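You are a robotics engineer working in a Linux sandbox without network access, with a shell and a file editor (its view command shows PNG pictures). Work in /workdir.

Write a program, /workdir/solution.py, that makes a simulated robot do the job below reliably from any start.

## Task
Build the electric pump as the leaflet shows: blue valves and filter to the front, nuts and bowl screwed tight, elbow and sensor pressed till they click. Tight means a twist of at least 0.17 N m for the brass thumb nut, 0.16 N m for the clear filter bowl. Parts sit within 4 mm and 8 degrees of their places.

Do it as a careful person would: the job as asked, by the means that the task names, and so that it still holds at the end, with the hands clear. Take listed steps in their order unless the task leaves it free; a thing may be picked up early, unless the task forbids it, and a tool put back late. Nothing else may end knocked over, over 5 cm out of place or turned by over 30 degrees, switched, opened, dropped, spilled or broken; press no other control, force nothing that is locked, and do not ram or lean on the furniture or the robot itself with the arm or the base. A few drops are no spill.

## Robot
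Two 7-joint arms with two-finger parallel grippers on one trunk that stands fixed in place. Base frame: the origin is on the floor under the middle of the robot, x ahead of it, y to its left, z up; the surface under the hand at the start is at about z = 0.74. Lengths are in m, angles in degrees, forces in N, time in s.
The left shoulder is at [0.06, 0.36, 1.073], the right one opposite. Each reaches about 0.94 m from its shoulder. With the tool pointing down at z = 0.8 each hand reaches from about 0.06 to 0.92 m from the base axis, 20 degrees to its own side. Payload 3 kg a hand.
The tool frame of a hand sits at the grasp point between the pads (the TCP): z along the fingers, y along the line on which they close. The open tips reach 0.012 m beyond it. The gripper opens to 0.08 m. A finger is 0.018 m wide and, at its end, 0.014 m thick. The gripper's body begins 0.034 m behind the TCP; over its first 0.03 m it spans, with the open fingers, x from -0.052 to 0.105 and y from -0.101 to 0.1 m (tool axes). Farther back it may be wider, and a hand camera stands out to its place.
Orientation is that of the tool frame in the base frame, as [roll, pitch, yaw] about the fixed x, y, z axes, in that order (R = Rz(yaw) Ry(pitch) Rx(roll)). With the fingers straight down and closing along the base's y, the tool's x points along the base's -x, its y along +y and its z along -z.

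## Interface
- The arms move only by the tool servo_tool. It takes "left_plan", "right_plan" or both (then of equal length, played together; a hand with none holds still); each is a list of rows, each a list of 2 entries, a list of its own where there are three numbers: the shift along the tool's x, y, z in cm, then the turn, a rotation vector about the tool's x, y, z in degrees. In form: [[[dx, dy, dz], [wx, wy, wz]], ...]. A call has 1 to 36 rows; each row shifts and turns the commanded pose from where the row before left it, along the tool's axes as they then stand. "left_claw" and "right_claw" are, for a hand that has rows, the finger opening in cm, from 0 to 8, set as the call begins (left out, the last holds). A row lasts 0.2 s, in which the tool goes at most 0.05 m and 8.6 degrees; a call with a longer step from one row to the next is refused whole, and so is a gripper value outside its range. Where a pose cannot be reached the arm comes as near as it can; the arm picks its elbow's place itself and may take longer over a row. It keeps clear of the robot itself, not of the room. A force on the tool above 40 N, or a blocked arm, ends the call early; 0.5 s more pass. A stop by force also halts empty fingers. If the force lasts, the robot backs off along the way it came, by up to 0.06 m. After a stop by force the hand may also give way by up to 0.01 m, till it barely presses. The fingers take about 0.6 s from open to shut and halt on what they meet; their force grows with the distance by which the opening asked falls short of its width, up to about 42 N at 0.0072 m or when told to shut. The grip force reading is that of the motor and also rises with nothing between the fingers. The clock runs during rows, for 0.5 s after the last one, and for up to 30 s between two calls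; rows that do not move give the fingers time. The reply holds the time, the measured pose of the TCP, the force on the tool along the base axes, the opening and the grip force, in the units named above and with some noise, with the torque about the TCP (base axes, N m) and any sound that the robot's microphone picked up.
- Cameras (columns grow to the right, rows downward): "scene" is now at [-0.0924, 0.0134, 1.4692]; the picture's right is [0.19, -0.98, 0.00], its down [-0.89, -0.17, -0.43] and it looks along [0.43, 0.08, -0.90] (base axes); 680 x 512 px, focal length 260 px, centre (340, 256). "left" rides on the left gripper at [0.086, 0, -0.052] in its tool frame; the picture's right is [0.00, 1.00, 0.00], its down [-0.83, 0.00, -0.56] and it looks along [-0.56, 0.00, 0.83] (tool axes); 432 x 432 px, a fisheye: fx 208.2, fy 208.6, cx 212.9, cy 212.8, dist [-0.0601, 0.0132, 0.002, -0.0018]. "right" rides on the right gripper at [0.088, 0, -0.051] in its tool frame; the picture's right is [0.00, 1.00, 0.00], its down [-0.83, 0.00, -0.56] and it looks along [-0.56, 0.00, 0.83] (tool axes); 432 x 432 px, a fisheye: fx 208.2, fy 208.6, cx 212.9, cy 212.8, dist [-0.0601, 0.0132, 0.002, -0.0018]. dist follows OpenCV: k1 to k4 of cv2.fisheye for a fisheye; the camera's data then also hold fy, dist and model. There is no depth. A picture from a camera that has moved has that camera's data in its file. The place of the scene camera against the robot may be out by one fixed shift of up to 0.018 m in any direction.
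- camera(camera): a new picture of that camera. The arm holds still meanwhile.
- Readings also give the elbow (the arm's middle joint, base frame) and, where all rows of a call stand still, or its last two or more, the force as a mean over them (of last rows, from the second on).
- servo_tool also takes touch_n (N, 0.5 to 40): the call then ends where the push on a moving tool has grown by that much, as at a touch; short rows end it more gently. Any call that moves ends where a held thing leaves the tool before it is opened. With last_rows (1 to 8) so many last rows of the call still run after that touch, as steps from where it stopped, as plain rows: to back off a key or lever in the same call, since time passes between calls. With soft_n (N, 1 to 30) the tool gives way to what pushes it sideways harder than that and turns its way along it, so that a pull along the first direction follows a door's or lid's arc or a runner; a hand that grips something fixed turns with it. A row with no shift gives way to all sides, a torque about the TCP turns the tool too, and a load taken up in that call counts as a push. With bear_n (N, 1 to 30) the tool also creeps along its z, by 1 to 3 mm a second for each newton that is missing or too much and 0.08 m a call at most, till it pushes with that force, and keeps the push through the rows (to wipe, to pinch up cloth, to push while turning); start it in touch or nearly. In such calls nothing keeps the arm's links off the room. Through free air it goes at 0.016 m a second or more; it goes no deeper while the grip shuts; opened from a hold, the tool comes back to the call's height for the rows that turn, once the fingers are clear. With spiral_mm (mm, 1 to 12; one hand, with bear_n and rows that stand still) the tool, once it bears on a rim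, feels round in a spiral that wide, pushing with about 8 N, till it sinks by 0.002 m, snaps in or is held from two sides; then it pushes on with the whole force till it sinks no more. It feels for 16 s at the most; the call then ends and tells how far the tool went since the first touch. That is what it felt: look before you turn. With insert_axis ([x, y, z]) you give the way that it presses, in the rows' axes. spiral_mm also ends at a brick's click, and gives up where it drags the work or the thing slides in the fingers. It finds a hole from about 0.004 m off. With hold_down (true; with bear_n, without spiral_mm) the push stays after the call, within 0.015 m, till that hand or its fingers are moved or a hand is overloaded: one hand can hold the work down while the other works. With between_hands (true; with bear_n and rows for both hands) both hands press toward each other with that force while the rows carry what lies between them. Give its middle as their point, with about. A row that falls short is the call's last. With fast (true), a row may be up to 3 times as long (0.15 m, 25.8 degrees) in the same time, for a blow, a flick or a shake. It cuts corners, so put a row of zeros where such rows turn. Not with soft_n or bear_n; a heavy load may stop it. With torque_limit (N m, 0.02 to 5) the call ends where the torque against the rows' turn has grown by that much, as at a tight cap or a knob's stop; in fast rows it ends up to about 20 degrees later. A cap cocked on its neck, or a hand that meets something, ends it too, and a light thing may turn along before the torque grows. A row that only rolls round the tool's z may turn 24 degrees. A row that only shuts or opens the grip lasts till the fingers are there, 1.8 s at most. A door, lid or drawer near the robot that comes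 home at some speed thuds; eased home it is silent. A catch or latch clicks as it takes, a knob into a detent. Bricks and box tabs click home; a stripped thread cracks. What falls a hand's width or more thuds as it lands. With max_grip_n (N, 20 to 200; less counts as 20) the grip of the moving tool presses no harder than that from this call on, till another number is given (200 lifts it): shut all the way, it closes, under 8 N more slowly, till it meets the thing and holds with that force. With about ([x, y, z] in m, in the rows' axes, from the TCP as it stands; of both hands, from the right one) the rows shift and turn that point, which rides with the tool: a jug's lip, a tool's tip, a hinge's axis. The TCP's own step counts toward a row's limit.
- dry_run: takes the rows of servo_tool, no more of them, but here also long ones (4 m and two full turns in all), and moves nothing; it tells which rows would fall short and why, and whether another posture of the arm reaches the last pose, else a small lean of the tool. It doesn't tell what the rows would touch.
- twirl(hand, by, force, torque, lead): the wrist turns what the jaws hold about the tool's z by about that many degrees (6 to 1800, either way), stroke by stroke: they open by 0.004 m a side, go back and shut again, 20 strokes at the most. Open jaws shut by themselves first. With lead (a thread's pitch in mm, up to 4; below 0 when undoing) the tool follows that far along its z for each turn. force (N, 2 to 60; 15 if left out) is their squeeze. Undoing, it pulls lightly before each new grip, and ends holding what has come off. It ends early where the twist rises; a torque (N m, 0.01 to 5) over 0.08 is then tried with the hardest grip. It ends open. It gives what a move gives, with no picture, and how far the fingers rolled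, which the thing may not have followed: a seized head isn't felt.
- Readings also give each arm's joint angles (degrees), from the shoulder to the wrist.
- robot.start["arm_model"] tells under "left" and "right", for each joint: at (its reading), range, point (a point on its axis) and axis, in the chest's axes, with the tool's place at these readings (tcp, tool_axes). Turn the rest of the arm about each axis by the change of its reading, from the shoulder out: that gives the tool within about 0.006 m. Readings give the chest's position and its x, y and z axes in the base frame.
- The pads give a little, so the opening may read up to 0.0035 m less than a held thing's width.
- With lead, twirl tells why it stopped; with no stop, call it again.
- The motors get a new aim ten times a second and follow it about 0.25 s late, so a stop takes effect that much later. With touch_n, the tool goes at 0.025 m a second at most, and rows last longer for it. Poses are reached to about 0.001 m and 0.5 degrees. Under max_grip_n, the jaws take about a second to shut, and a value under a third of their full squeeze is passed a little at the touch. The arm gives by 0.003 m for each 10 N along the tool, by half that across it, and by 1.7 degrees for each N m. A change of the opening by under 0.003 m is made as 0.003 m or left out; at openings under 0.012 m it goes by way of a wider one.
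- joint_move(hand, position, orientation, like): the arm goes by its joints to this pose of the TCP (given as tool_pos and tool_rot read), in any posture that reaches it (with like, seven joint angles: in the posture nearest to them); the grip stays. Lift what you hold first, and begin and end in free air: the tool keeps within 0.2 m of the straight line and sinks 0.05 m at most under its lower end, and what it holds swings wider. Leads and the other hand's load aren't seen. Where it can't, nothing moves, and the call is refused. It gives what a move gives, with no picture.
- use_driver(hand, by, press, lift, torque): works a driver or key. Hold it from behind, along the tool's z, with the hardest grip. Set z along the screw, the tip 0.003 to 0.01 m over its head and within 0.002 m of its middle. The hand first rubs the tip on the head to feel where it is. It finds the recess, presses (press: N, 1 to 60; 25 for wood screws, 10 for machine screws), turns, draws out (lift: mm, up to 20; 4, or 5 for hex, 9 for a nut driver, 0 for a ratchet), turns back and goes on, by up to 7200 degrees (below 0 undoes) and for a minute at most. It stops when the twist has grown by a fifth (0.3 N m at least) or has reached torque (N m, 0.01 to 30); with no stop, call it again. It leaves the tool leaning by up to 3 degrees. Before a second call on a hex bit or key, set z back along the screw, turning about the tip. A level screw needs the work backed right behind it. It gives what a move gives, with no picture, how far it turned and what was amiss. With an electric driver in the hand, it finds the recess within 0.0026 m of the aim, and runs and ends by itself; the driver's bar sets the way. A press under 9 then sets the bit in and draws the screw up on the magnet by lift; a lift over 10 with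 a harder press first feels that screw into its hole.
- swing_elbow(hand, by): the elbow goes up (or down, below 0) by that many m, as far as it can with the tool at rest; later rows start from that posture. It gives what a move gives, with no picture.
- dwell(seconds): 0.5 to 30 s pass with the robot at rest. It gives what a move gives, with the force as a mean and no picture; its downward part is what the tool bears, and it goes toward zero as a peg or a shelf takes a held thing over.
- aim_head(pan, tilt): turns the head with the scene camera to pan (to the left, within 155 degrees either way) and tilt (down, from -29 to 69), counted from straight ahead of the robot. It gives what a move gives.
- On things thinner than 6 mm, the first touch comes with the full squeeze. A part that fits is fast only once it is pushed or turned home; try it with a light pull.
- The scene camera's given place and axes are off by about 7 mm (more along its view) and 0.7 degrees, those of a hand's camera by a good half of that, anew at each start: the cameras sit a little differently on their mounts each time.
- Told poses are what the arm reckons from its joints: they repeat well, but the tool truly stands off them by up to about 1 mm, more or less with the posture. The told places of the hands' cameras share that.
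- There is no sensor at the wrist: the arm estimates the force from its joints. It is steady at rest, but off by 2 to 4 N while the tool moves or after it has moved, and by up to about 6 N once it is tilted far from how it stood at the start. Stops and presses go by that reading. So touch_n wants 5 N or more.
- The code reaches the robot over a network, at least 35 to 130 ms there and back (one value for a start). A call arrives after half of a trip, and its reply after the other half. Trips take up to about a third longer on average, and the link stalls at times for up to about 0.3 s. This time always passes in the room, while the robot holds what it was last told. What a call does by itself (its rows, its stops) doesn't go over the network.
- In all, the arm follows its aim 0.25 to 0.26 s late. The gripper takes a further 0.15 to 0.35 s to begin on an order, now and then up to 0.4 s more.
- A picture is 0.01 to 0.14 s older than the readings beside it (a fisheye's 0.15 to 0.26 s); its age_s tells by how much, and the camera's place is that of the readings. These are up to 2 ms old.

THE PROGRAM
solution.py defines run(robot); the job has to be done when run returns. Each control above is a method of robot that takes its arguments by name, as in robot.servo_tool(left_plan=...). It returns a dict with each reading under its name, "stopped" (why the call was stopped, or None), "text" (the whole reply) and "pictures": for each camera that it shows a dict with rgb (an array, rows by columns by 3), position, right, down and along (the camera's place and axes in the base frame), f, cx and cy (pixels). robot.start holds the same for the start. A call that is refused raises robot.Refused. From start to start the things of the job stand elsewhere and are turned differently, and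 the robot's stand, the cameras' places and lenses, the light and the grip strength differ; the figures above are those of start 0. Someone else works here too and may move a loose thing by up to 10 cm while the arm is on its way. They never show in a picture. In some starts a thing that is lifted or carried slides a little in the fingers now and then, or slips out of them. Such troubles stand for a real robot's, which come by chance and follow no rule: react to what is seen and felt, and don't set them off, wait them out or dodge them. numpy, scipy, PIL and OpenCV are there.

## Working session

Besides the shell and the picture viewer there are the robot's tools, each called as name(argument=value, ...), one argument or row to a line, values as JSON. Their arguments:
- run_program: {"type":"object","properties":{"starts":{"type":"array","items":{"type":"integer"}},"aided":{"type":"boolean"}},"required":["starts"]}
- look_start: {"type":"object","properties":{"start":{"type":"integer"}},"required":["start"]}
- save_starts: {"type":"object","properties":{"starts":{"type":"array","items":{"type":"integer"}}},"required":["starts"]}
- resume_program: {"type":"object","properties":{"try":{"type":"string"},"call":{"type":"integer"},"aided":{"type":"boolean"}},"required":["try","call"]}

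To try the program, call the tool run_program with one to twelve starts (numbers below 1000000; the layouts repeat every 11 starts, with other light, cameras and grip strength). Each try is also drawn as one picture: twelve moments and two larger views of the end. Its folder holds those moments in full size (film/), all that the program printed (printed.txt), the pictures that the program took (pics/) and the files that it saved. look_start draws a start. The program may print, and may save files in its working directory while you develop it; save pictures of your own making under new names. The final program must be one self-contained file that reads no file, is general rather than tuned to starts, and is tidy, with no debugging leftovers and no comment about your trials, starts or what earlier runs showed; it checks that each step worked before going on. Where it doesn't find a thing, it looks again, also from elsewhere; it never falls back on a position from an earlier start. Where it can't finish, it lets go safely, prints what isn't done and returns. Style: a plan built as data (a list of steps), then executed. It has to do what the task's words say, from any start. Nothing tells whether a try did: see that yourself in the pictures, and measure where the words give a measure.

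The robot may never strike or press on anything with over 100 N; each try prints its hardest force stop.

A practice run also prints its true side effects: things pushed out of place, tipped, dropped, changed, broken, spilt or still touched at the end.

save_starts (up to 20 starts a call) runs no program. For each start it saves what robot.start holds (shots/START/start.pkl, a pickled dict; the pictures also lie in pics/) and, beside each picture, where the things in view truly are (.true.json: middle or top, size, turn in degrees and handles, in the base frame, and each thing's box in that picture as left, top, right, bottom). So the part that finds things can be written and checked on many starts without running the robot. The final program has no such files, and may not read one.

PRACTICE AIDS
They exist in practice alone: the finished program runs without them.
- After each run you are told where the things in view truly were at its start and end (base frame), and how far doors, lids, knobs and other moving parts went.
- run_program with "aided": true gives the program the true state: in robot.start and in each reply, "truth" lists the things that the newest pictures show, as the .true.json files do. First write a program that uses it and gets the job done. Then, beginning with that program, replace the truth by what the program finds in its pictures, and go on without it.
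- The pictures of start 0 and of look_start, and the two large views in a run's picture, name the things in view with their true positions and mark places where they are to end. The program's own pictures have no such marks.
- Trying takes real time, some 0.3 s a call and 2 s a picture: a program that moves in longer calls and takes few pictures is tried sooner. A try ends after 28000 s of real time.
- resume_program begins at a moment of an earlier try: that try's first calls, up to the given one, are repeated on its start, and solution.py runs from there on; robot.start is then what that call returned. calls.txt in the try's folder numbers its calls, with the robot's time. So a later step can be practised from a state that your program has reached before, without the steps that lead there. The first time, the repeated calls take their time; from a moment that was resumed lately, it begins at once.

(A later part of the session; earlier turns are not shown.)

```bash
cd /workdir; cat src/c_vision.py
```

```text
# ---------------------------------------------------------------- pictures

TONE_STEPS = 30000
COLOUR_LOW, COLOUR_STEP, COLOUR_CELLS = np.array([2.0, -1.2, -1.8]), np.array([0.2, 0.025, 0.025]), (19, 110, 110)


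@functools.cache
def paint_table():
    """For each paint and each colour, how far the colour speaks for the paint, from -1 to 1."""
    colours = (COLOUR_LOW + COLOUR_STEP * np.indices(COLOUR_CELLS).reshape(3, -1).T).astype(np.float32)
    densities = np.zeros((len(PAINTS), len(colours)), np.float32)
    for paint, mean, spread, (a, b, c) in COLOURS:
        root = np.linalg.cholesky(np.outer(spread, spread) * [[1, a, b], [a, 1, c], [b, c, 1]])
        far = np.square((colours - mean) @ np.linalg.inv(root).T).sum(1)
        rows = sum(row[0] == paint for row in COLOURS)
        densities[PAINTS.index(paint)] += 0.075 / rows / root.diagonal().prod() * (1 + far / 4) ** -3.5
    shares = np.array([BACKGROUND.get(paint, 0.015) for paint in PAINTS], np.float32)
    return np.clip(np.log(densities / (shares @ densities + 0.002)) / 3, -1, 1).astype(np.float16)


@dataclass
class Eye:
    """What has been learnt about a camera: its offset from the told place and its colour cast."""
    fix: np.ndarray = field(default_factory=lambda: np.eye(4))
    cast: np.ndarray = field(default_factory=lambda: np.zeros(3))


class Picture:
    """One picture, with its lens, the place of its camera and, if it rides on one, the hand."""

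    def __init__(self, data, eye, tool=None, opening=0):
        self.rgb, self.eye, self.tool, self.opening = np.asarray(data["rgb"]), eye, tool, opening
        self.focal = np.float32([data["f"], data.get("fy", data["f"])])
        self.middle = np.float32([data["cx"], data["cy"]])
        self.dist = np.float32([1, *data["dist"]])[::-1] if data.get("model") == "fisheye" else None
        self.told = shift(np.array(data["position"]) * 1000)
        self.told[:3, :3] = Rotation.from_matrix(np.array([data["right"], data["down"], data["along"]]).T).as_matrix()
        self.tones = cv2.GaussianBlur((np.sqrt(self.rgb / 255) * TONE_STEPS).astype(np.uint16), (0, 0), 0.6)

    @property
    def camera(self):
        return self.told @ self.eye.fix

    def pixels(self, q):
        """Where points given in the camera's frame appear."""
        if self.dist is None:
            return q[..., :2] / np.maximum(q[..., 2:], 1e-6) * self.focal + self.middle
        r = np.hypot(q[..., 0], q[..., 1]) + 1e-9
        t = np.minimum(np.arctan2(r, q[..., 2]), 1.4)
        return q[..., :2] * (t * np.polyval(self.dist, t * t) / r)[..., None] * self.focal + self.middle

    def project(self, points):
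        return self.pixels(apply(inverse(self.camera), points))

    def rays(self, uv):
        xy = (np.asarray(uv, float) - self.middle) / self.focal
        if self.dist is None:
            return unit(np.concatenate([xy, np.ones_like(xy[..., :1])], -1)) @ self.camera[:3, :3].T
        d = t = np.linalg.norm(xy, axis=-1, keepdims=True) + 1e-9
        for _ in range(6):
            t = d / np.polyval(self.dist, np.minimum(t * t, 2))
        return np.concatenate([xy * np.sin(t) / d, np.cos(t)], -1) @ self.camera[:3, :3].T

    def on_level(self, uv, z):
        ray, eye = self.rays(uv), self.camera[:3, 3]
        return eye + ray * (z - eye[2]) / np.minimum(ray[..., 2:], -1e-3)

    def inside(self, uv):
        size = np.array(self.rgb.shape[1::-1])
        if self.dist is not None:
            return np.linalg.norm(uv - size / 2, axis=-1) < size[0] / 2 - 10
        return ((uv > 3) & (uv < size - 4)).all(-1)

    def free(self, q, screens=()):
        """Which points, given in the camera's frame, lie in the picture and are not hidden."""
        clear = self.inside(self.pixels(q))
        if screens is not None:
            own = [] if self.tool is None else [(hand_screen(round(self.opening)), self.tool)]
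            for shape, pose in own + list(screens):
                back = inverse(pose) @ self.camera
                clear &= ~shape.hides(apply(back, q), back[:3, 3])
        return clear

    def outline(self, shape, pose, screens=(), few=False):
        """The edges seen of a shape that has this pose in the camera's frame: points, pixels, normals."""
        edges = shape.edges_seen(inverse(pose)[:3, 3], few)
        edges = edges[self.free(apply(pose, edges[:, :3]), screens)]
        uv = self.pixels(apply(pose, edges[:, :3]))
        along = unit(self.pixels(apply(pose, edges[:, :3] + 0.1 * edges[:, 3:6])) - uv)
        return edges[:, :3], uv, along[:, ::-1] * (-1, 1)

    def nearest_edges(self, uv, normals, reach):
        """For each pixel the offset to the best edge along its normal, and how clear that edge is."""
        steps = np.arange(-reach - 1, reach + 1.01, 0.5)
        profile = 0
        for side in (-1, 0, 1):
            at = (uv + side * normals[:, ::-1] * (-1, 1))[:, None] + steps[:, None] * normals[:, None]
            profile = profile + cv2.remap(self.tones, at.astype(np.float32), None, cv2.INTER_CUBIC) / (3 * TONE_STEPS)
        slope = np.linalg.norm(profile[:, 2:] - profile[:, :-2], axis=2)
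        before, here, after = slope[:, :-2], slope[:, 1:-1], slope[:, 2:]
        peak = (here >= before) & (here >= after)
        merit = peak * np.minimum(here, 0.08) * np.exp(-0.5 * (steps[2:-2] / (0.8 * reach)) ** 2)
        best = np.arange(len(uv)), merit.argmax(1)
        a, b, c = before[best], here[best], after[best]
        weight = peak[best] * np.clip((b - 0.008) / 0.03, 0, 1)
        offset = steps[2:-2][best[1]] + 0.25 * (a - c) / np.minimum(a - 2 * b + c, -1e-6)
        return np.where(weight > 0, offset, 0), weight

    def lines(self):
        """For eight directions, how clearly an edge faces that way at each pixel, from 0 to 255."""
        tones = cv2.GaussianBlur(self.tones.astype(np.float32) / TONE_STEPS, (0, 0), 0.6)
        gx, gy = (cv2.Sobel(tones, cv2.CV_32F, *d, scale=0.125) for d in ((1, 0), (0, 1)))
        xx, xy, yy = (gx * gx).sum(2), (gx * gy).sum(2), (gy * gy).sum(2)
        total = xx + yy + 1e-9
        strength = 255 * total / (total + 0.012 ** 2)
        shares = ((xx * np.cos(a) ** 2 + xy * np.sin(2 * a) + yy * np.sin(a) ** 2) / total
                  for a in np.arange(8, dtype=np.float32) * np.pi / 8)
        return np.array([(strength * np.square(share * share)).astype(np.uint8) for share in shares])

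    def colours(self):
        """Lightness, redness and blueness of each pixel.  A red at its limit counts as somewhat more."""
        c = cv2.GaussianBlur(self.rgb.astype(np.float32), (0, 0), 0.6)
        c[..., 0] += 4 * np.maximum(c[..., 0] - 245, 0) * (c[..., 1] < 200)
        c = np.log(c + 6)
        return np.stack([c.mean(2), c[..., 0] - c[..., 1], c[..., 2] - c[..., 1]], 2)

    def colour_cells(self):
        cells = np.rint((self.colours() - self.eye.cast - COLOUR_LOW) / COLOUR_STEP).astype(int)
        return np.ravel_multi_index(np.moveaxis(cells, 2, 0), COLOUR_CELLS, mode="clip").astype(np.int32)

    def index(self, uv):
        height, width = self.rgb.shape[:2]
        uv = (uv + 0.5).astype(int)
        return np.clip(uv[..., 1], 0, height - 1), np.clip(uv[..., 0], 0, width - 1)

    def line_match(self, uv, normals):
        layers = np.rint(np.arctan2(normals[:, 1], normals[:, 0]) / (np.pi / 8)).astype(int) % 8
        return self.lines[(layers, *self.index(uv))] / 255

    def paint_match(self, uv, paints):
        return paint_table()[paints, self.colour_cells[self.index(uv)]].astype(np.float32)

    def match(self, shape, pose, offsets, screens):
        """How well the picture shows the shape at the pose moved by each offset, and how much that counts."""
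        local = inverse(self.camera) @ pose
        eye = inverse(local)[:3, 3]
        pixel = np.linalg.norm(eye - shape.centre) / self.focal[0]
        moves = (offsets @ self.camera[:3, :3])[:, None].astype(np.float32)

        def shown(points):
            return self.pixels(apply(local, points).astype(np.float32) + moves)

        skin, paints, facing = shape.skin_seen(eye)
        halo = shape.halo(eye, 1.5 + 1.5 * pixel)
        free = self.free(apply(local, np.vstack([skin, halo])), screens)
        halo, weights = halo[free[len(skin):]][:50], facing * free[:len(skin)]
        edges, _, normals = self.outline(shape, local, screens, few=True)
        if min(len(edges), len(halo), weights.sum()) < 4:
            return np.zeros(len(offsets)), 0
        use = np.flatnonzero(weights)[:90]
        inside = self.paint_match(shown(skin[use]), paints[use]) @ weights[use] / weights[use].sum()
        outside = np.maximum(self.paint_match(shown(halo), np.bincount(paints).argmax()), 0).mean(1)
        lines = self.line_match(shown(edges[:110]), normals[:110]).mean(1)
        return 0.7 * lines + 0.4 * inside - 0.3 * outside, weights.sum() / facing.sum() / pixel


def fit_edges(sightings, spread, reaches):
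    """Finds the parameters that lay model edges on picture edges.

    sightings(x) lists (picture, shape, pose in the camera's frame, screens); spread holds
    how far each parameter is expected to go from zero.  Returns the parameters, the share
    of the edges that were met and the parameters' uncertainty.
    """
    spread = np.maximum(np.asarray(spread, float), 1e-4)
    x, free = np.zeros(len(spread)), np.flatnonzero(spread > 1e-3)
    share, doubt = 0.0, spread.copy()
    for reach in reaches:
        now = sightings(x)
        moved = [sightings(x + 0.02 * np.eye(len(x))[i]) for i in free]
        errors, weights, slopes = [], [], []
        for k, (picture, shape, pose, screens) in enumerate(now):
            points, uv, normals = picture.outline(shape, pose, screens)
            if len(points) < 5:
                continue
            offset, weight = picture.nearest_edges(uv, normals, reach)
            errors.append(offset)
            weights.append(weight)
            slopes.append(np.array([((picture.pixels(apply(m[k][2], points)) - uv) * normals).sum(1) / 0.02
                                    for m in moved]).T)
        if not errors:
            break
        errors, weights, slopes = np.concatenate(errors), np.concatenate(weights), np.vstack(slopes)
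        step, prior = np.zeros(len(free)), spread[free] ** -2.0
        for _ in range(8):
            left = errors - slopes @ step
            w = 0.5 * weights / (1 + (left / (0.3 * reach)) ** 2)
            normal = slopes.T @ (slopes * w[:, None]) + np.diag(prior)
            step = np.linalg.solve(normal, slopes.T @ (w * errors) - prior * x[free])
        x[free] += step
        share = float(np.mean(weights * (np.abs(left) < 1)))
        doubt[free] = np.sqrt(np.diag(np.linalg.inv(normal)))
    return x, share, doubt


def refine(pictures, shape, pose, spread, reaches=(3, 2, 1.5), screens=()):
    """The pose after fitting it to the pictures, and the share of edges met."""
    pivot = apply(pose, shape.centre)
    backs = [inverse(p.camera) for p in pictures]

    def sightings(x):
        moved = nudge(pose, x, pivot)
        return [(p, shape, back @ moved, screens) for p, back in zip(pictures, backs)]

    x, share, _ = fit_edges(sightings, spread, reaches)
    return nudge(pose, x, pivot), share


def find_pads(pictures):
    """Corrects the place of a hand's camera by the finger pads, which are in all its pictures."""
    eye = pictures[0].eye
    offsets = np.array(list(itertools.product(range(-10, 11), repeat=3)), float)
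    mount, merit = inverse(pictures[0].tool) @ pictures[0].told, 0
    for p in pictures:
        points, _, normals = p.outline(finger_pads(p.opening), inverse(mount), None)
        merit = merit + p.line_match(p.pixels(apply(inverse(mount), points[::4] - offsets[:, None])), normals[::4]).mean(1)
    rough = shift(offsets[merit.argmax()]) @ mount

    def sightings(x):
        return [(p, finger_pads(p.opening), inverse(nudge(rough, x, np.zeros(3))), None) for p in pictures]

    x = fit_edges(sightings, [3, 3, 3, 0.4, 0.4, 0.4], (2, 1.5, 1.5))[0]
    eye.fix = inverse(mount) @ nudge(rough, x, np.zeros(3))


def calibrate(pictures, pump, mat):
    """Fits the cameras' places, the stand and the mat to all the pictures together."""
    eyes = list({id(p.eye): p.eye for p in pictures}.values())
    mounts = [next(inverse(p.tool) @ p.camera for p in pictures if p.eye is eye) for eye in eyes]

    def unpack(x):
        fixes = [inverse(m) @ nudge(m, x[7 + 6 * k:13 + 6 * k], np.zeros(3)) for k, m in enumerate(mounts)]
        return (nudge(pump, np.r_[x[:3], 0, 0, x[3]], pump[:3, 3]),
                nudge(mat, np.r_[x[4:6], x[2], 0, 0, x[6]], mat[:3, 3]), dict(zip(map(id, eyes), fixes)))

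    def sightings(x):
        pump_now, mat_now, fixes = unpack(x)
        seen = []
        for p in pictures:
            back = inverse(p.camera @ fixes[id(p.eye)])
            seen += [(p, finger_pads(p.opening), back @ p.tool, None), (p, STAND, back @ pump_now, ()),
                     (p, MAT, back @ mat_now, [(STAND, pump)])]
        return seen

    x = fit_edges(sightings, [5, 5, 5, 2, 5, 5, 2] + [1, 1, 1, 0.5, 0.5, 0.5] * len(eyes), (4, 3, 2, 1.5, 1.5))[0]
    pump, mat, fixes = unpack(x)
    for eye in eyes:
        eye.fix = eye.fix @ fixes[id(eye)]
    return pump, mat
```

```bash
cd /workdir; cat src/c_vision2.py src/d_room.py
```

```text
# ---------------------------------------------------------------- finding things

@dataclass(eq=False)
class Part:
    kind: Kind
    pose: np.ndarray
    score: float = 1

    @property
    def centre(self):
        return apply(self.pose, self.kind.shape.centre)

    @property
    def thing(self):
        return self.kind.shape, self.pose


def square(reach, step):
    """Level offsets on a grid."""
    line = np.arange(-int(reach / step), int(reach / step) + 1) * step
    return np.stack(np.meshgrid(line, line, [0.0]), -1).reshape(-1, 3)


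def scan(pictures, shape, pose, offsets=np.zeros((1, 3)), screens=()):
    """The best score of a shape over some shifts of a pose, and the pose that has it."""
    scores, weights = zip(*[p.match(shape, pose, offsets, screens) for p in pictures])
    scores = np.dot(weights, scores) / (sum(weights) + 1e-6)
    return scores.max(), shift(offsets[scores.argmax()]) @ pose


def locate(pictures, shape, pose, reach, yaws, screens=()):
    """The score and pose of a large thing that stands within reach of the pose."""
    turned = [nudge(pose, np.r_[0, 0, 0, 0, 0, yaw], pose[:3, 3]) for yaw in yaws]
    rough = sorted((scan(pictures, shape, p, square(reach, 5), screens) for p in turned), key=lambda r: -r[0])
    fitted = [refine(pictures, shape, p, [8, 8, 0, 0, 0, 3], (6, 4, 3, 2), screens)[0] for _, p in rough[:3]]
    return max((scan(pictures, shape, p, screens=screens) for p in fitted), key=lambda r: r[0])


def find_mat(picture):
    """The rough pose of the nearest green mat in a picture of the whole bench, or None."""
    cells = np.stack(np.meshgrid(np.arange(150, 1150, 5), np.arange(-700, 700, 5), [TABLE_HEIGHT]), -1)[:, :, 0]
    uv = picture.project(cells)
    lightness, redness, _ = np.moveaxis(picture.colours()[picture.index(uv)], 2, 0)
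    seen = picture.inside(uv) & (lightness > np.median(lightness) - 0.3)
    green = np.uint8(seen & (redness < np.percentile(redness[seen], 3) + 0.06))
    green = cv2.morphologyEx(cv2.morphologyEx(green, cv2.MORPH_OPEN, np.ones((3, 3))), cv2.MORPH_CLOSE, np.ones((9, 9)))
    count, labels = cv2.connectedComponents(green)
    boxes = [cv2.minAreaRect(np.float32(cells[labels == k][:, :2])) for k in range(1, count)]
    boxes = [box for box in boxes if np.abs(np.sort(box[1]) - MAT_SIZE).max() < 55]
    if not boxes:
        return None
    centre, _, angle = min(boxes, key=lambda box: np.hypot(*box[0]))
    return shift(*centre, TABLE_HEIGHT) @ turn(Z, (angle + 45) % 90 - 135)


def learn_cast(pictures, mat):
    """Takes a camera's colour cast from how it shows the mat."""
    points, seen = apply(mat, square(100, 8) + Z * MAT_HEIGHT), []
    for p in pictures:
        free = p.free(apply(inverse(p.camera), points))
        seen.append(p.colours()[p.index(p.project(points[free]))])
    seen = np.vstack(seen)
    if len(seen) > 100:
        pictures[0].eye.cast = np.median(seen, axis=0) - next(row[1] for row in COLOURS if row[0] == "mat")


def best_views(pictures, point, screens, count):
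    seeing = [p for p in pictures if p.free(apply(inverse(p.camera), [point]), screens)[0]]
    return sorted(seeing, key=lambda p: np.linalg.norm(p.camera[:3, 3] - point))[:count]


@functools.cache
def resting_poses(kind, tilt, roll):
    """Poses of a part that rests so on the level z = 0, with its middle over the origin."""
    flat = tilt % 180 == 0
    yaws = [0] if flat and not kind.turns else range(0, 360 // (kind.turns if flat else 1), 12 if kind.turns else 30)
    poses = [turn(Z, yaw) @ turn(X, tilt) @ turn(Z, roll) @ shift(-kind.shape.centre) for yaw in yaws]
    return [shift(0, 0, -apply(pose, kind.shape.corners)[:, 2].min()) @ pose for pose in poses]


def settle(views, kind, pose, screens):
    """The part fitted to the views: lying as the pose has it, unless it clearly lies otherwise."""
    shape = kind.shape
    level = refine(views, shape, pose, [3, 3, 0, 0, 0, 8], (4, 2.5, 1.5), screens)[0]
    free = refine(views, shape, level, [3, 3, 3, 10, 10, 8], (3, 2, 1.5), screens)[0]
    parts = [Part(kind, p, scan(views, shape, p, screens=screens)[0]) for p in (level, free)]
    return parts[int(parts[1].score > parts[0].score + 0.025)]


def identify(views, kind, place, levels, screens, reach=0):
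    """The pose near the place that explains the views best as a part of this kind."""
    step = max(1.2 * np.linalg.norm(views[0].camera[:3, 3] - place) / views[0].focal[0], 0.05 * kind.shape.radius)
    reach = max(reach, 3 + 0.36 * kind.shape.radius)
    offsets, best = square(reach, max(step, reach / 6)), None
    for rests, handicap in ((kind.rests[:1], 0), (kind.rests[1:], 0.02)):
        rough = [scan(views[:3], kind.shape, shift(*place[:2], level) @ pose, offsets, screens)
                 for level in levels for rest in rests for pose in resting_poses(kind, *rest)]
        for score, pose in sorted(rough, key=lambda r: -r[0])[:3]:
            if best is None or score > best.score - 0.15:
                part = settle(views, kind, pose, screens)
                part.score -= handicap
                best = max(best or part, part, key=lambda p: p.score)
        if best.score > PLAIN or best.score < HOPELESS:
            break
    return best


PLAIN, HOPELESS = 0.8, 0.15


def likely_places(pictures, kinds, cells, usable, screens):
    """For each kind, the cells round which the pictures show most of its paints, with their merits."""
    sights, places = {}, {}
    for height in (9, 20):
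        points, sights[height] = cells[usable] + Z * height, []
        for p in pictures:
            q = apply(inverse(p.camera), points)
            far = np.linalg.norm(q, axis=1)
            near = np.flatnonzero(far < 480)
            near = near[p.free(q[near], screens)]
            sights[height].append((p, near, p.pixels(q[near]), (300 / far[near]) ** 3))
    for kind in kinds:
        total, weight = np.zeros(usable.sum()), np.full(usable.sum(), 0.1)
        for p, near, uv, share in sights[9 if kind.shape.high[2] < 17 else 20]:
            total[near] += share * np.max([p.paint_match(uv, PAINTS.index(paint)) for paint in kind.paints], axis=0)
            weight[near] += share
        merit = np.zeros(usable.shape, np.float32)
        merit[usable] = np.maximum(total / weight + 0.2, 0)
        size = np.mean((kind.shape.high - kind.shape.low)[:2]) / 2 / CELL
        merit = cv2.GaussianBlur(merit, (0, 0), 0.65 * size) - 0.7 * cv2.GaussianBlur(merit, (0, 0), 1.5 * size)
        peaks = usable & (merit > 0.02) & (merit == cv2.dilate(merit, np.ones((2 * int(size) + 1,) * 2)))
        places[kind] = sorted(zip(merit[peaks], cells[peaks]), key=lambda peak: -peak[0])
    return places


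CELL = 3


def overlap(a, b):
    """Whether two parts would lie in one another."""
    if np.linalg.norm(a.centre - b.centre) > a.kind.shape.radius + b.kind.shape.radius:
        return False
    cores = [p.kind.shape.centre + 0.6 * (p.kind.shape.skin[:, :3] - p.kind.shape.centre) for p in (a, b)]
    return any(q.kind.shape.meets(apply(inverse(q.pose) @ p.pose, core)) for p, q, core in zip((a, b), (b, a), cores))


def detect(pictures, wanted, cells, usable, levels_at, screens, known=(), log=None):
    """Finds parts of the wanted kinds (one entry for each piece) on the usable cells."""
    found, counts = [], collections.Counter(wanted)
    places = likely_places(pictures, counts, cells, usable, screens)
    for large in (True, False):
        guesses, others = [], list(known) + found
        for kind in counts:
            if (kind.shape.radius > 40) != large:
                continue
            rivals = sum(n for other, n in counts.items() if other.paints[0] == kind.paints[0])
            vacant = [(merit, place) for merit, place in places[kind]
                      if not any(o.kind.shape.meets(apply(inverse(o.pose), place + np.outer(range(2, 30, 4), Z))) for o in others)]
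            for merit, place in vacant[:rivals + 2]:
                views = best_views(pictures, place + Z * 17, screens, 4)
                if views and merit > 0.3 * vacant[:rivals][-1][0]:
                    guesses.append(identify(views, kind, place, levels_at(place), screens))
                    if log is not None: log.append((merit, guesses[-1]))
        for part in sorted(guesses, key=lambda p: -p.score):
            if (part.score > FAIR and sum(p.kind is part.kind for p in found) < counts[part.kind]
                    and not any(overlap(part, other) for other in list(known) + found)):
                found.append(part)
    return found


FAIR = 0.45


# ---------------------------------------------------------------- room for the hands

def loft(step, *sections):
    """Points on the skin of a body that runs through rectangles (z, x0, x1, y0, y1)."""
    def through(a, b):
        return np.linspace(a, b, int(np.ceil((b - a) / step)) + 1)

    sections, points = np.array(sections, float), []
    levels = through(sections[0, 0], sections[-1, 0])
    for z in levels:
        x0, x1, y0, y1 = (np.interp(z, sections[:, 0], column) for column in sections.T[1:])
        points += [(x, y, z) for x in through(x0, x1) for y in through(y0, y1)
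                   if z in levels[[0, -1]] or x in (x0, x1) or y in (y0, y1)]
    return np.array(points)


FINGER_TIP, PAD_MIDDLE, PAD_HALF, WIDEST = 12.2, 3, 8.5, 80
FINGER = loft(3, (-34, -10.5, 10.5, 6, 25), (-21, -10, 10, 4, 24.5), (-5, -9, 9, 0, 14.3), (FINGER_TIP, -9, 9, 0, 14))
PALM = np.vstack([loft(5, (-100, -32, 32, -104, 104), (-80, -32, 32, -104, 104), (-72, -25, 25, -104, 104),
                       (-61, -19, 19, -102, 102), (-38, -18, 18, -101, 101), (-34, -16, 16, -100, 100)),
                  loft(5, (-88, -53, -22, -17.5, 17.5), (-44.5, -53, -22, -17.5, 17.5)),
                  loft(5, (-105, 32, 110, -18, 18), (-78, 32, 110, -18, 18), (-71, 66, 108, -18, 18),
                       (-57, 78, 107, -18, 18), (-50, 88, 106, -18, 18))])
BALL = unit(loft(0.4, (-1, -1, 1, -1, 1), (0, -1, 1, -1, 1)))


def fingers(opening):
    return np.vstack([(FINGER + (0, opening / 2, 0)) * (1, side, 1) for side in (1, -1)])


def hand(*openings):
    return np.vstack([PALM] + [fingers(min(opening, WIDEST)) for opening in openings])


def outposts(opening):
    """A few outer points of the hand, for a quick first test."""
    tips = [(x, side * (opening / 2 + y), z) for x in (-9, 9) for y in (0, 14) for z in (-6, FINGER_TIP) for side in (1, -1)]
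    palm = [(x, y, z) for x, z in ((-16, -34), (16, -34), (-19, -61), (19, -61)) for y in range(-100, 101, 40)]
    return np.array(tips + palm + [(x, y, z) for x, z in ((-53, -44.5), (-42, -44.5), (106, -50)) for y in (-17, 17)], float)


# The walls and the place of the other kit, in the pump's frame.
FURNITURE = Shape(block(1400, 40, -STAND_HEIGHT, 900, None, (0, 258), step=500),
                  block(40, 600, -STAND_HEIGHT, 900, None, (-615, 0), step=500),
                  block(200, 600, -STAND_HEIGHT, 30, None, (660, 100), step=500))
TABLE_FRONT = -195


class Terrain:
    """A height map of the bench.  What is clear of it stays clear on the way straight up."""

    CORNER, SIZE = np.array([-620, -260]), np.array([1320, 520])
    MARGINS = (1, 2, 3, 5, 8, 14)

    def __init__(self, pump, things):
        self.frame = shift(*-self.CORNER, pump[2, 3]) @ inverse(pump)
        table = pump[2, 3] - STAND_HEIGHT
        tops = []
        for shape, pose in [(FURNITURE, pump)] + things:
            for solid in shape.solids:
                corners = apply(self.frame @ pose, solid.corners)
                tops.append((corners[:, 2].max(), corners[:, :2]))
        heights = np.full(self.SIZE[::-1], table, np.float32)
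        for top, outline in sorted(tops, key=lambda t: t[0]):
            cv2.fillConvexPoly(heights, cv2.convexHull(np.rint(outline * 16).astype(np.int32)), float(top), shift=4)
        self.maps = {0: heights}
        for margin in range(1, self.MARGINS[-1] + 1):
            heights = cv2.dilate(heights, cv2.getStructuringElement(cv2.MORPH_CROSS if margin % 2 else cv2.MORPH_RECT, (3, 3)))
            if margin in self.MARGINS:
                self.maps[margin] = heights

    def over(self, points, margin):
        """How high points in the map's frame are above all that lies within the margin of them."""
        cell = np.clip(points[..., :2] + 0.5, 0, self.SIZE - 1).astype(int)
        return points[..., 2] - self.maps[margin][cell[..., 1], cell[..., 0]]

    def height(self, points):
        """The height of the map at the points."""
        points = apply(self.frame, points)
        return points[..., 2] - self.over(points, 0)

    def room(self, points, pose=np.eye(4)):
        """The widest margin that all the points keep."""
        points = apply(self.frame @ pose, points)
        for margin in self.MARGINS[::-1]:
            points = points[self.over(points, margin) < margin]
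            if not len(points):
                return margin
        return 0

    def may_fit(self, points, poses):
        poses = (self.frame @ poses).astype(np.float32)
        points = points.astype(np.float32) @ poses[:, :3, :3].transpose(0, 2, 1) + poses[:, None, :3, 3]
        return self.over(points, 1).min(1) >= 1
```

```bash
cd /workdir; cat src/e_arm.py src/f_grasp.py
```

```text
# ---------------------------------------------------------------- arms

UPPER_ARM, FOREARM, FOREARM_CRANK, WRIST_OFFSET, HAND_LENGTH = 326.6, 392.8, 12.1, 88, 207
ROW_SHIFT, ROW_TURN, ROWS_PER_CALL = 45, 8, 36
STILL = [[0, 0, 0], [0, 0, 0]]


def row_between(a, b):
    step = inverse(a) @ b
    return [(step[:3, 3] / 10).tolist(), rotvec(step).tolist()]


class Arm:
    """One arm: its readings, its reach and its moves."""

    def __init__(self, robot, name):
        self.robot, self.name = robot, name
        model = robot.start["arm_model"][name]
        self.shoulder = (np.array(model["point"][0]) + robot.start["chest position"]) * 1000
        sense = -np.sign(np.dot(model["axis"][6], model["tool_axes"][2]))
        self.twist_range = sorted(sense * np.array(model["range"][6]))
        self.read(robot.start)

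    def read(self, reply):
        self.reply = reply
        self.tool = shift(np.array(reply[self.name + "_tool_pos"]) * 1000)
        self.tool[:3, :3] = Rotation.from_euler("xyz", reply[self.name + "_tool_rot"], degrees=True).as_matrix()
        self.opening = reply[self.name + "_width"] * 1000
        self.force = np.array(reply[self.name + "_wrist_force"])
        self.joints = reply[self.name + "_joint angles"]
        return reply

    def posture(self, tools):
        """For tool poses: the slack left to the joints, the wrist, the elbow and the last joint's angle."""
        x, z = tools[..., :3, 0], tools[..., :3, 2]
        flange = tools[..., :3, 3] - HAND_LENGTH * z
        forearm = unit(flange - self.shoulder)
        for _ in range(6):
            outward = unit(forearm - z * (forearm * z).sum(-1, keepdims=True))
            wrist = flange - WRIST_OFFSET * outward
            span = np.linalg.norm(wrist - self.shoulder, axis=-1, keepdims=True)
            line = (wrist - self.shoulder) / span
            up = unit(Z - line * line[..., 2:])
            slope = np.arccos(np.clip((FOREARM ** 2 + span ** 2 - UPPER_ARM ** 2) / (2 * FOREARM * span), -1, 1))
            forearm = line * np.cos(slope + np.radians(FOREARM_CRANK)) - up * np.sin(slope + np.radians(FOREARM_CRANK))
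        elbow = wrist - FOREARM * (line * np.cos(slope) - up * np.sin(slope))
        low, high = self.twist_range
        middle = (low + high) / 2
        twist = np.degrees(np.arctan2((np.cross(outward, x) * z).sum(-1), -(outward * x).sum(-1)))
        twist = (twist - middle + 180) % 360 - 180 + middle
        bend = angle_between(forearm, z)
        roll = angle_between(np.cross(forearm, z), np.cross(line, -up))
        slack = np.min([UPPER_ARM + FOREARM - 4 - span[..., 0], span[..., 0] - 260, bend - 10, 165 - bend,
                        120 - roll, twist - low - 6, high - 6 - twist], axis=0)
        return slack, wrist, elbow, twist

    def links(self, tool):
        """Points on the underside of the wrist and the forearm."""
        _, wrist, elbow, _ = self.posture(tool)
        spine = np.vstack([apply(tool, np.outer((-140, -175, -210), Z)), np.linspace(wrist, elbow, 10)])
        return (spine[:, None] + 62 * BALL).reshape(-1, 3)

    def between(self, a, b, step=ROW_SHIFT, swerve=ROW_TURN):
        """The poses on the way from a to b, turning the way that the last joint allows."""
        leans = [swing(-Z, p[:3, 2]) for p in (a, b)]
        spins = [heading(-(inverse(lean) @ p)[:3, 0]) for lean, p in zip(leans, (a, b))]
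        bearings = [heading(p[:3, 3] - self.shoulder) for p in (a, b)]
        wanted = np.diff(self.posture(np.array([a, b]))[3] + bearings)[0]
        spin = (spins[1] - spins[0] - wanted + 180) % 360 - 180 + wanted
        first, last = rotvec(leans[0]), rotvec(leans[1])
        n = int(max(distance(a, b) / step, (abs(spin) + np.linalg.norm(last - first)) / swerve)) + 1
        return [shift(a[:3, 3] + t * (b[:3, 3] - a[:3, 3])) @ turn(first + t * (last - first))
                @ turn(Z, spins[0] + t * spin) @ DOWN for t in np.arange(1, n + 1) / n]

    def servo(self, rows, opening=None, **options):
        options[self.name + "_plan"] = rows
        if opening is not None:
            options[self.name + "_claw"] = float(np.clip(opening, 0, 80)) / 10
        return self.read(self.robot.servo_tool(**options))

    def follow(self, poses, **options):
        """Moves through the poses; tells why it stopped, or None."""
        for i in range(0, len(poses), ROWS_PER_CALL):
            way = [self.tool] + list(poses[i:i + ROWS_PER_CALL])
            stopped = self.servo([row_between(a, b) for a, b in zip(way, way[1:])], **options)["stopped"]
            if stopped:
                return stopped
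        return None

    def move(self, goal, step=ROW_SHIFT, **options):
        return self.follow(self.between(self.tool, goal, step), **options)

    def route(self, goal, terrain, points):
        """A way up, across and down to the goal that keeps the points (tool frame) clear; None if there is none."""
        def clear(poses, margin):
            return all(terrain.room(points, p) >= margin and terrain.room(self.links(p)) >= 8 for p in poses)

        def column(pose):
            poses = np.array([shift(0, 0, lift) @ pose for lift in range(0, 300, 15)])
            return poses[np.minimum.accumulate(self.posture(poses)[0]) > floor]

        start = self.tool
        floor = min(0, self.posture(start)[0], self.posture(goal)[0]) - 2
        toward = unit(((start + goal)[:3, 3] / 2 - self.shoulder) * (1, 1, 0))
        for margin in (14, 8, 5, 2):
            ends = [[p for p in column(pose) if clear([p], margin)] for pose in (start, goal)]
            if not all(ends):
                continue
            for detour, level in itertools.product((False, True), np.arange(780, 1150, 25)):
                stops = [min(poses, key=lambda p: abs(p[2, 3] - level)) for poses in ends]
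                if detour:
                    middle = self.between(*stops, 15)
                    spin = turn(Z, heading(-middle[len(middle) // 2][:3, 0]))
                    stops.insert(1, shift(*(self.shoulder + 540 * toward)[:2], level) @ spin @ DOWN)
                pairs = list(zip(stops, stops[1:]))
                legs = [self.between(start, stops[0], 25), *(self.between(a, b) for a, b in pairs),
                        self.between(stops[-1], goal, 25)]
                if (self.posture(np.vstack(legs))[0].min() > floor and clear(np.vstack(legs[1:-1]), margin)
                        and all(clear(self.between(a, b, margin + 2, margin / 3), margin) for a, b in pairs)):
                    return [pose for leg in legs for pose in leg + leg[-1:] * (len(leg) > 1)]
        return None


# ---------------------------------------------------------------- choosing a grasp

@dataclass(frozen=True)
class Grips:
    """The ways to hold a kind of part: tool poses in the part's frame, widths and costs."""
    poses: np.ndarray
    widths: np.ndarray
    costs: np.ndarray


@functools.cache
def grips_of(kind):
    poses, widths, costs = [], [], []
    for hold in kind.holds:
        low, high = hold.z
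        line = np.linspace(low, high, 25)
        spots = np.array([(x, 0, z) for z in line for x in np.linspace(-0.5, 0.5, 31 if hold.length else 1) * hold.length])
        heights = np.linspace(low - 4, high + 4, min(11, int(high - low + 8) // 2 + 1))
        asides = (0, -10, 10, -20, 20) if hold.length > 50 else (0, -3, 3, -6, 6)
        closings = [c + half for c in hold.closing for half in (0, 180)] if hold.closing else [90]
        for closing in closings:
            frame = shift(*hold.at, 0) @ turn(Z, closing - 90)
            near = np.vstack([fingers(hold.width + 0.6), PALM[::5]])
            for height, aside, tilt in itertools.product(heights, asides, range(-180, 180, 10)):
                pad = shift(aside, 0, height) @ turn(Y, tilt) @ DOWN
                touched = spots[np.abs(apply(inverse(pad), spots)).max(1) < PAD_HALF]
                overlap = np.ptp(touched[:, 2]) if len(touched) else 0
                pose = frame @ pad @ shift(0, 0, -PAD_MIDDLE)
                if overlap >= min(4.5, high - low - 0.5) and not kind.shape.meets(apply(pose, near)):
                    poses.append(pose)
                    widths.append(hold.width)
                    costs.append(hold.cost + 0.35 * max(0, min(high - low, 11) - overlap) + 2 * abs(aside) / asides[-1]
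                                 + 0.05 * abs(height - (low + high) / 2) + 0.01 * abs(closing - closings[0]) % 1.8)
    return Grips(np.array(poses), np.array(widths), np.array(costs))


def likenesses(kind, pose):
    """The poses that look the same as this one."""
    if kind.turns:
        spins = np.arange(kind.turns) * 360 / kind.turns
    else:
        spins = heading(pose[2, :2]) + np.arange(0, 360, 10)
    same = [pose @ turn(Z, spin) for spin in spins]
    if kind.two_faced:
        same += [p @ shift(kind.shape.centre) @ turn(X, 180) @ shift(-kind.shape.centre) for p in same]
    return np.array(same)


class Station:
    """What it costs an arm to have a part in its fingers at one place, for every grip.

    A quick estimate is made for all grips at once; the room for the whole hand is only
    measured for those that come into question.
    """

    def __init__(self, arm, kind, poses, extra, terrain, lift, steepest, gap):
        self.arm, self.terrain, self.gap, self.grips = arm, terrain, gap, grips_of(kind)
        self.poses, self.known = poses, {}
        self.costs = np.full((len(self.grips.costs), len(poses)), np.inf)
        downward = -(poses[:, 2, :3] @ self.grips.poses[:, :3, 2].T).T
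        slant = np.abs(poses[:, 2, :3] @ self.grips.poses[:, :3, 1].T).T
        for width in np.unique(self.grips.widths):
            g, p = np.nonzero((downward >= np.cos(np.radians(steepest + 0.5))) & (slant < 0.25)
                              & (self.grips.widths == width)[:, None])
            tools = poses[p] @ self.grips.poses[g]
            keep = terrain.may_fit(outposts(width + gap), tools)
            g, p, tools = g[keep], p[keep], tools[keep]
            slack = np.min([arm.posture(shift(0, 0, up) @ tools)[0] for up in (0, lift / 2, lift)], axis=0)
            lean = np.degrees(np.arccos(np.minimum(downward[g, p], 1)))
            cost = extra[p] + lean / 30 + (lean / 35) ** 2 + 10 * slant[g, p] + 0.1 * np.maximum(0, 15 - slack)
            self.costs[g, p] = np.where(slack > 0, cost, np.inf)

    def best(self, grip):
        """The cost and the part's pose for the best use of a grip."""
        if grip not in self.known:
            best = np.inf, None
            width = self.grips.widths[grip]
            points = hand(width, width + self.gap)
            for p in np.argsort(self.costs[grip]):
                if self.costs[grip, p] >= best[0]:
                    break
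                tool = self.poses[p] @ self.grips.poses[grip]
                room = min(self.terrain.room(points, tool), self.terrain.room(PALM, tool) - 1)
                if room > 0 and self.terrain.room(self.arm.links(tool)) >= 8:
                    cost = self.costs[grip, p] + 2.5 / room + 4 / self.terrain.room(PALM, tool)
                    best = min(best, (cost, self.poses[p]), key=lambda b: b[0])
            self.known[grip] = best
        return self.known[grip]


@dataclass
class Transfer:
    """One arm takes a part that has the pose start and lets go of it at the pose end."""
    cost: float
    arm: Arm
    grip: np.ndarray
    width: float
    start: np.ndarray
    end: np.ndarray


def link(source, target):
    """The best transfer between two stations of one arm, or None."""
    grips, best = source.grips, None
    bounds = grips.costs + source.costs.min(1) + target.costs.min(1) + 1
    for grip in np.argsort(bounds):
        limit = best.cost if best else np.inf
        if bounds[grip] >= limit:
            break
        taking, start = source.best(grip)
        if grips.costs[grip] + taking + target.costs[grip].min() < limit:
            leaving, end = target.best(grip)
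            cost = grips.costs[grip] + taking + leaving
            if cost < limit:
                best = Transfer(cost, source.arm, grips.poses[grip], grips.widths[grip], start, end)
    return best
```

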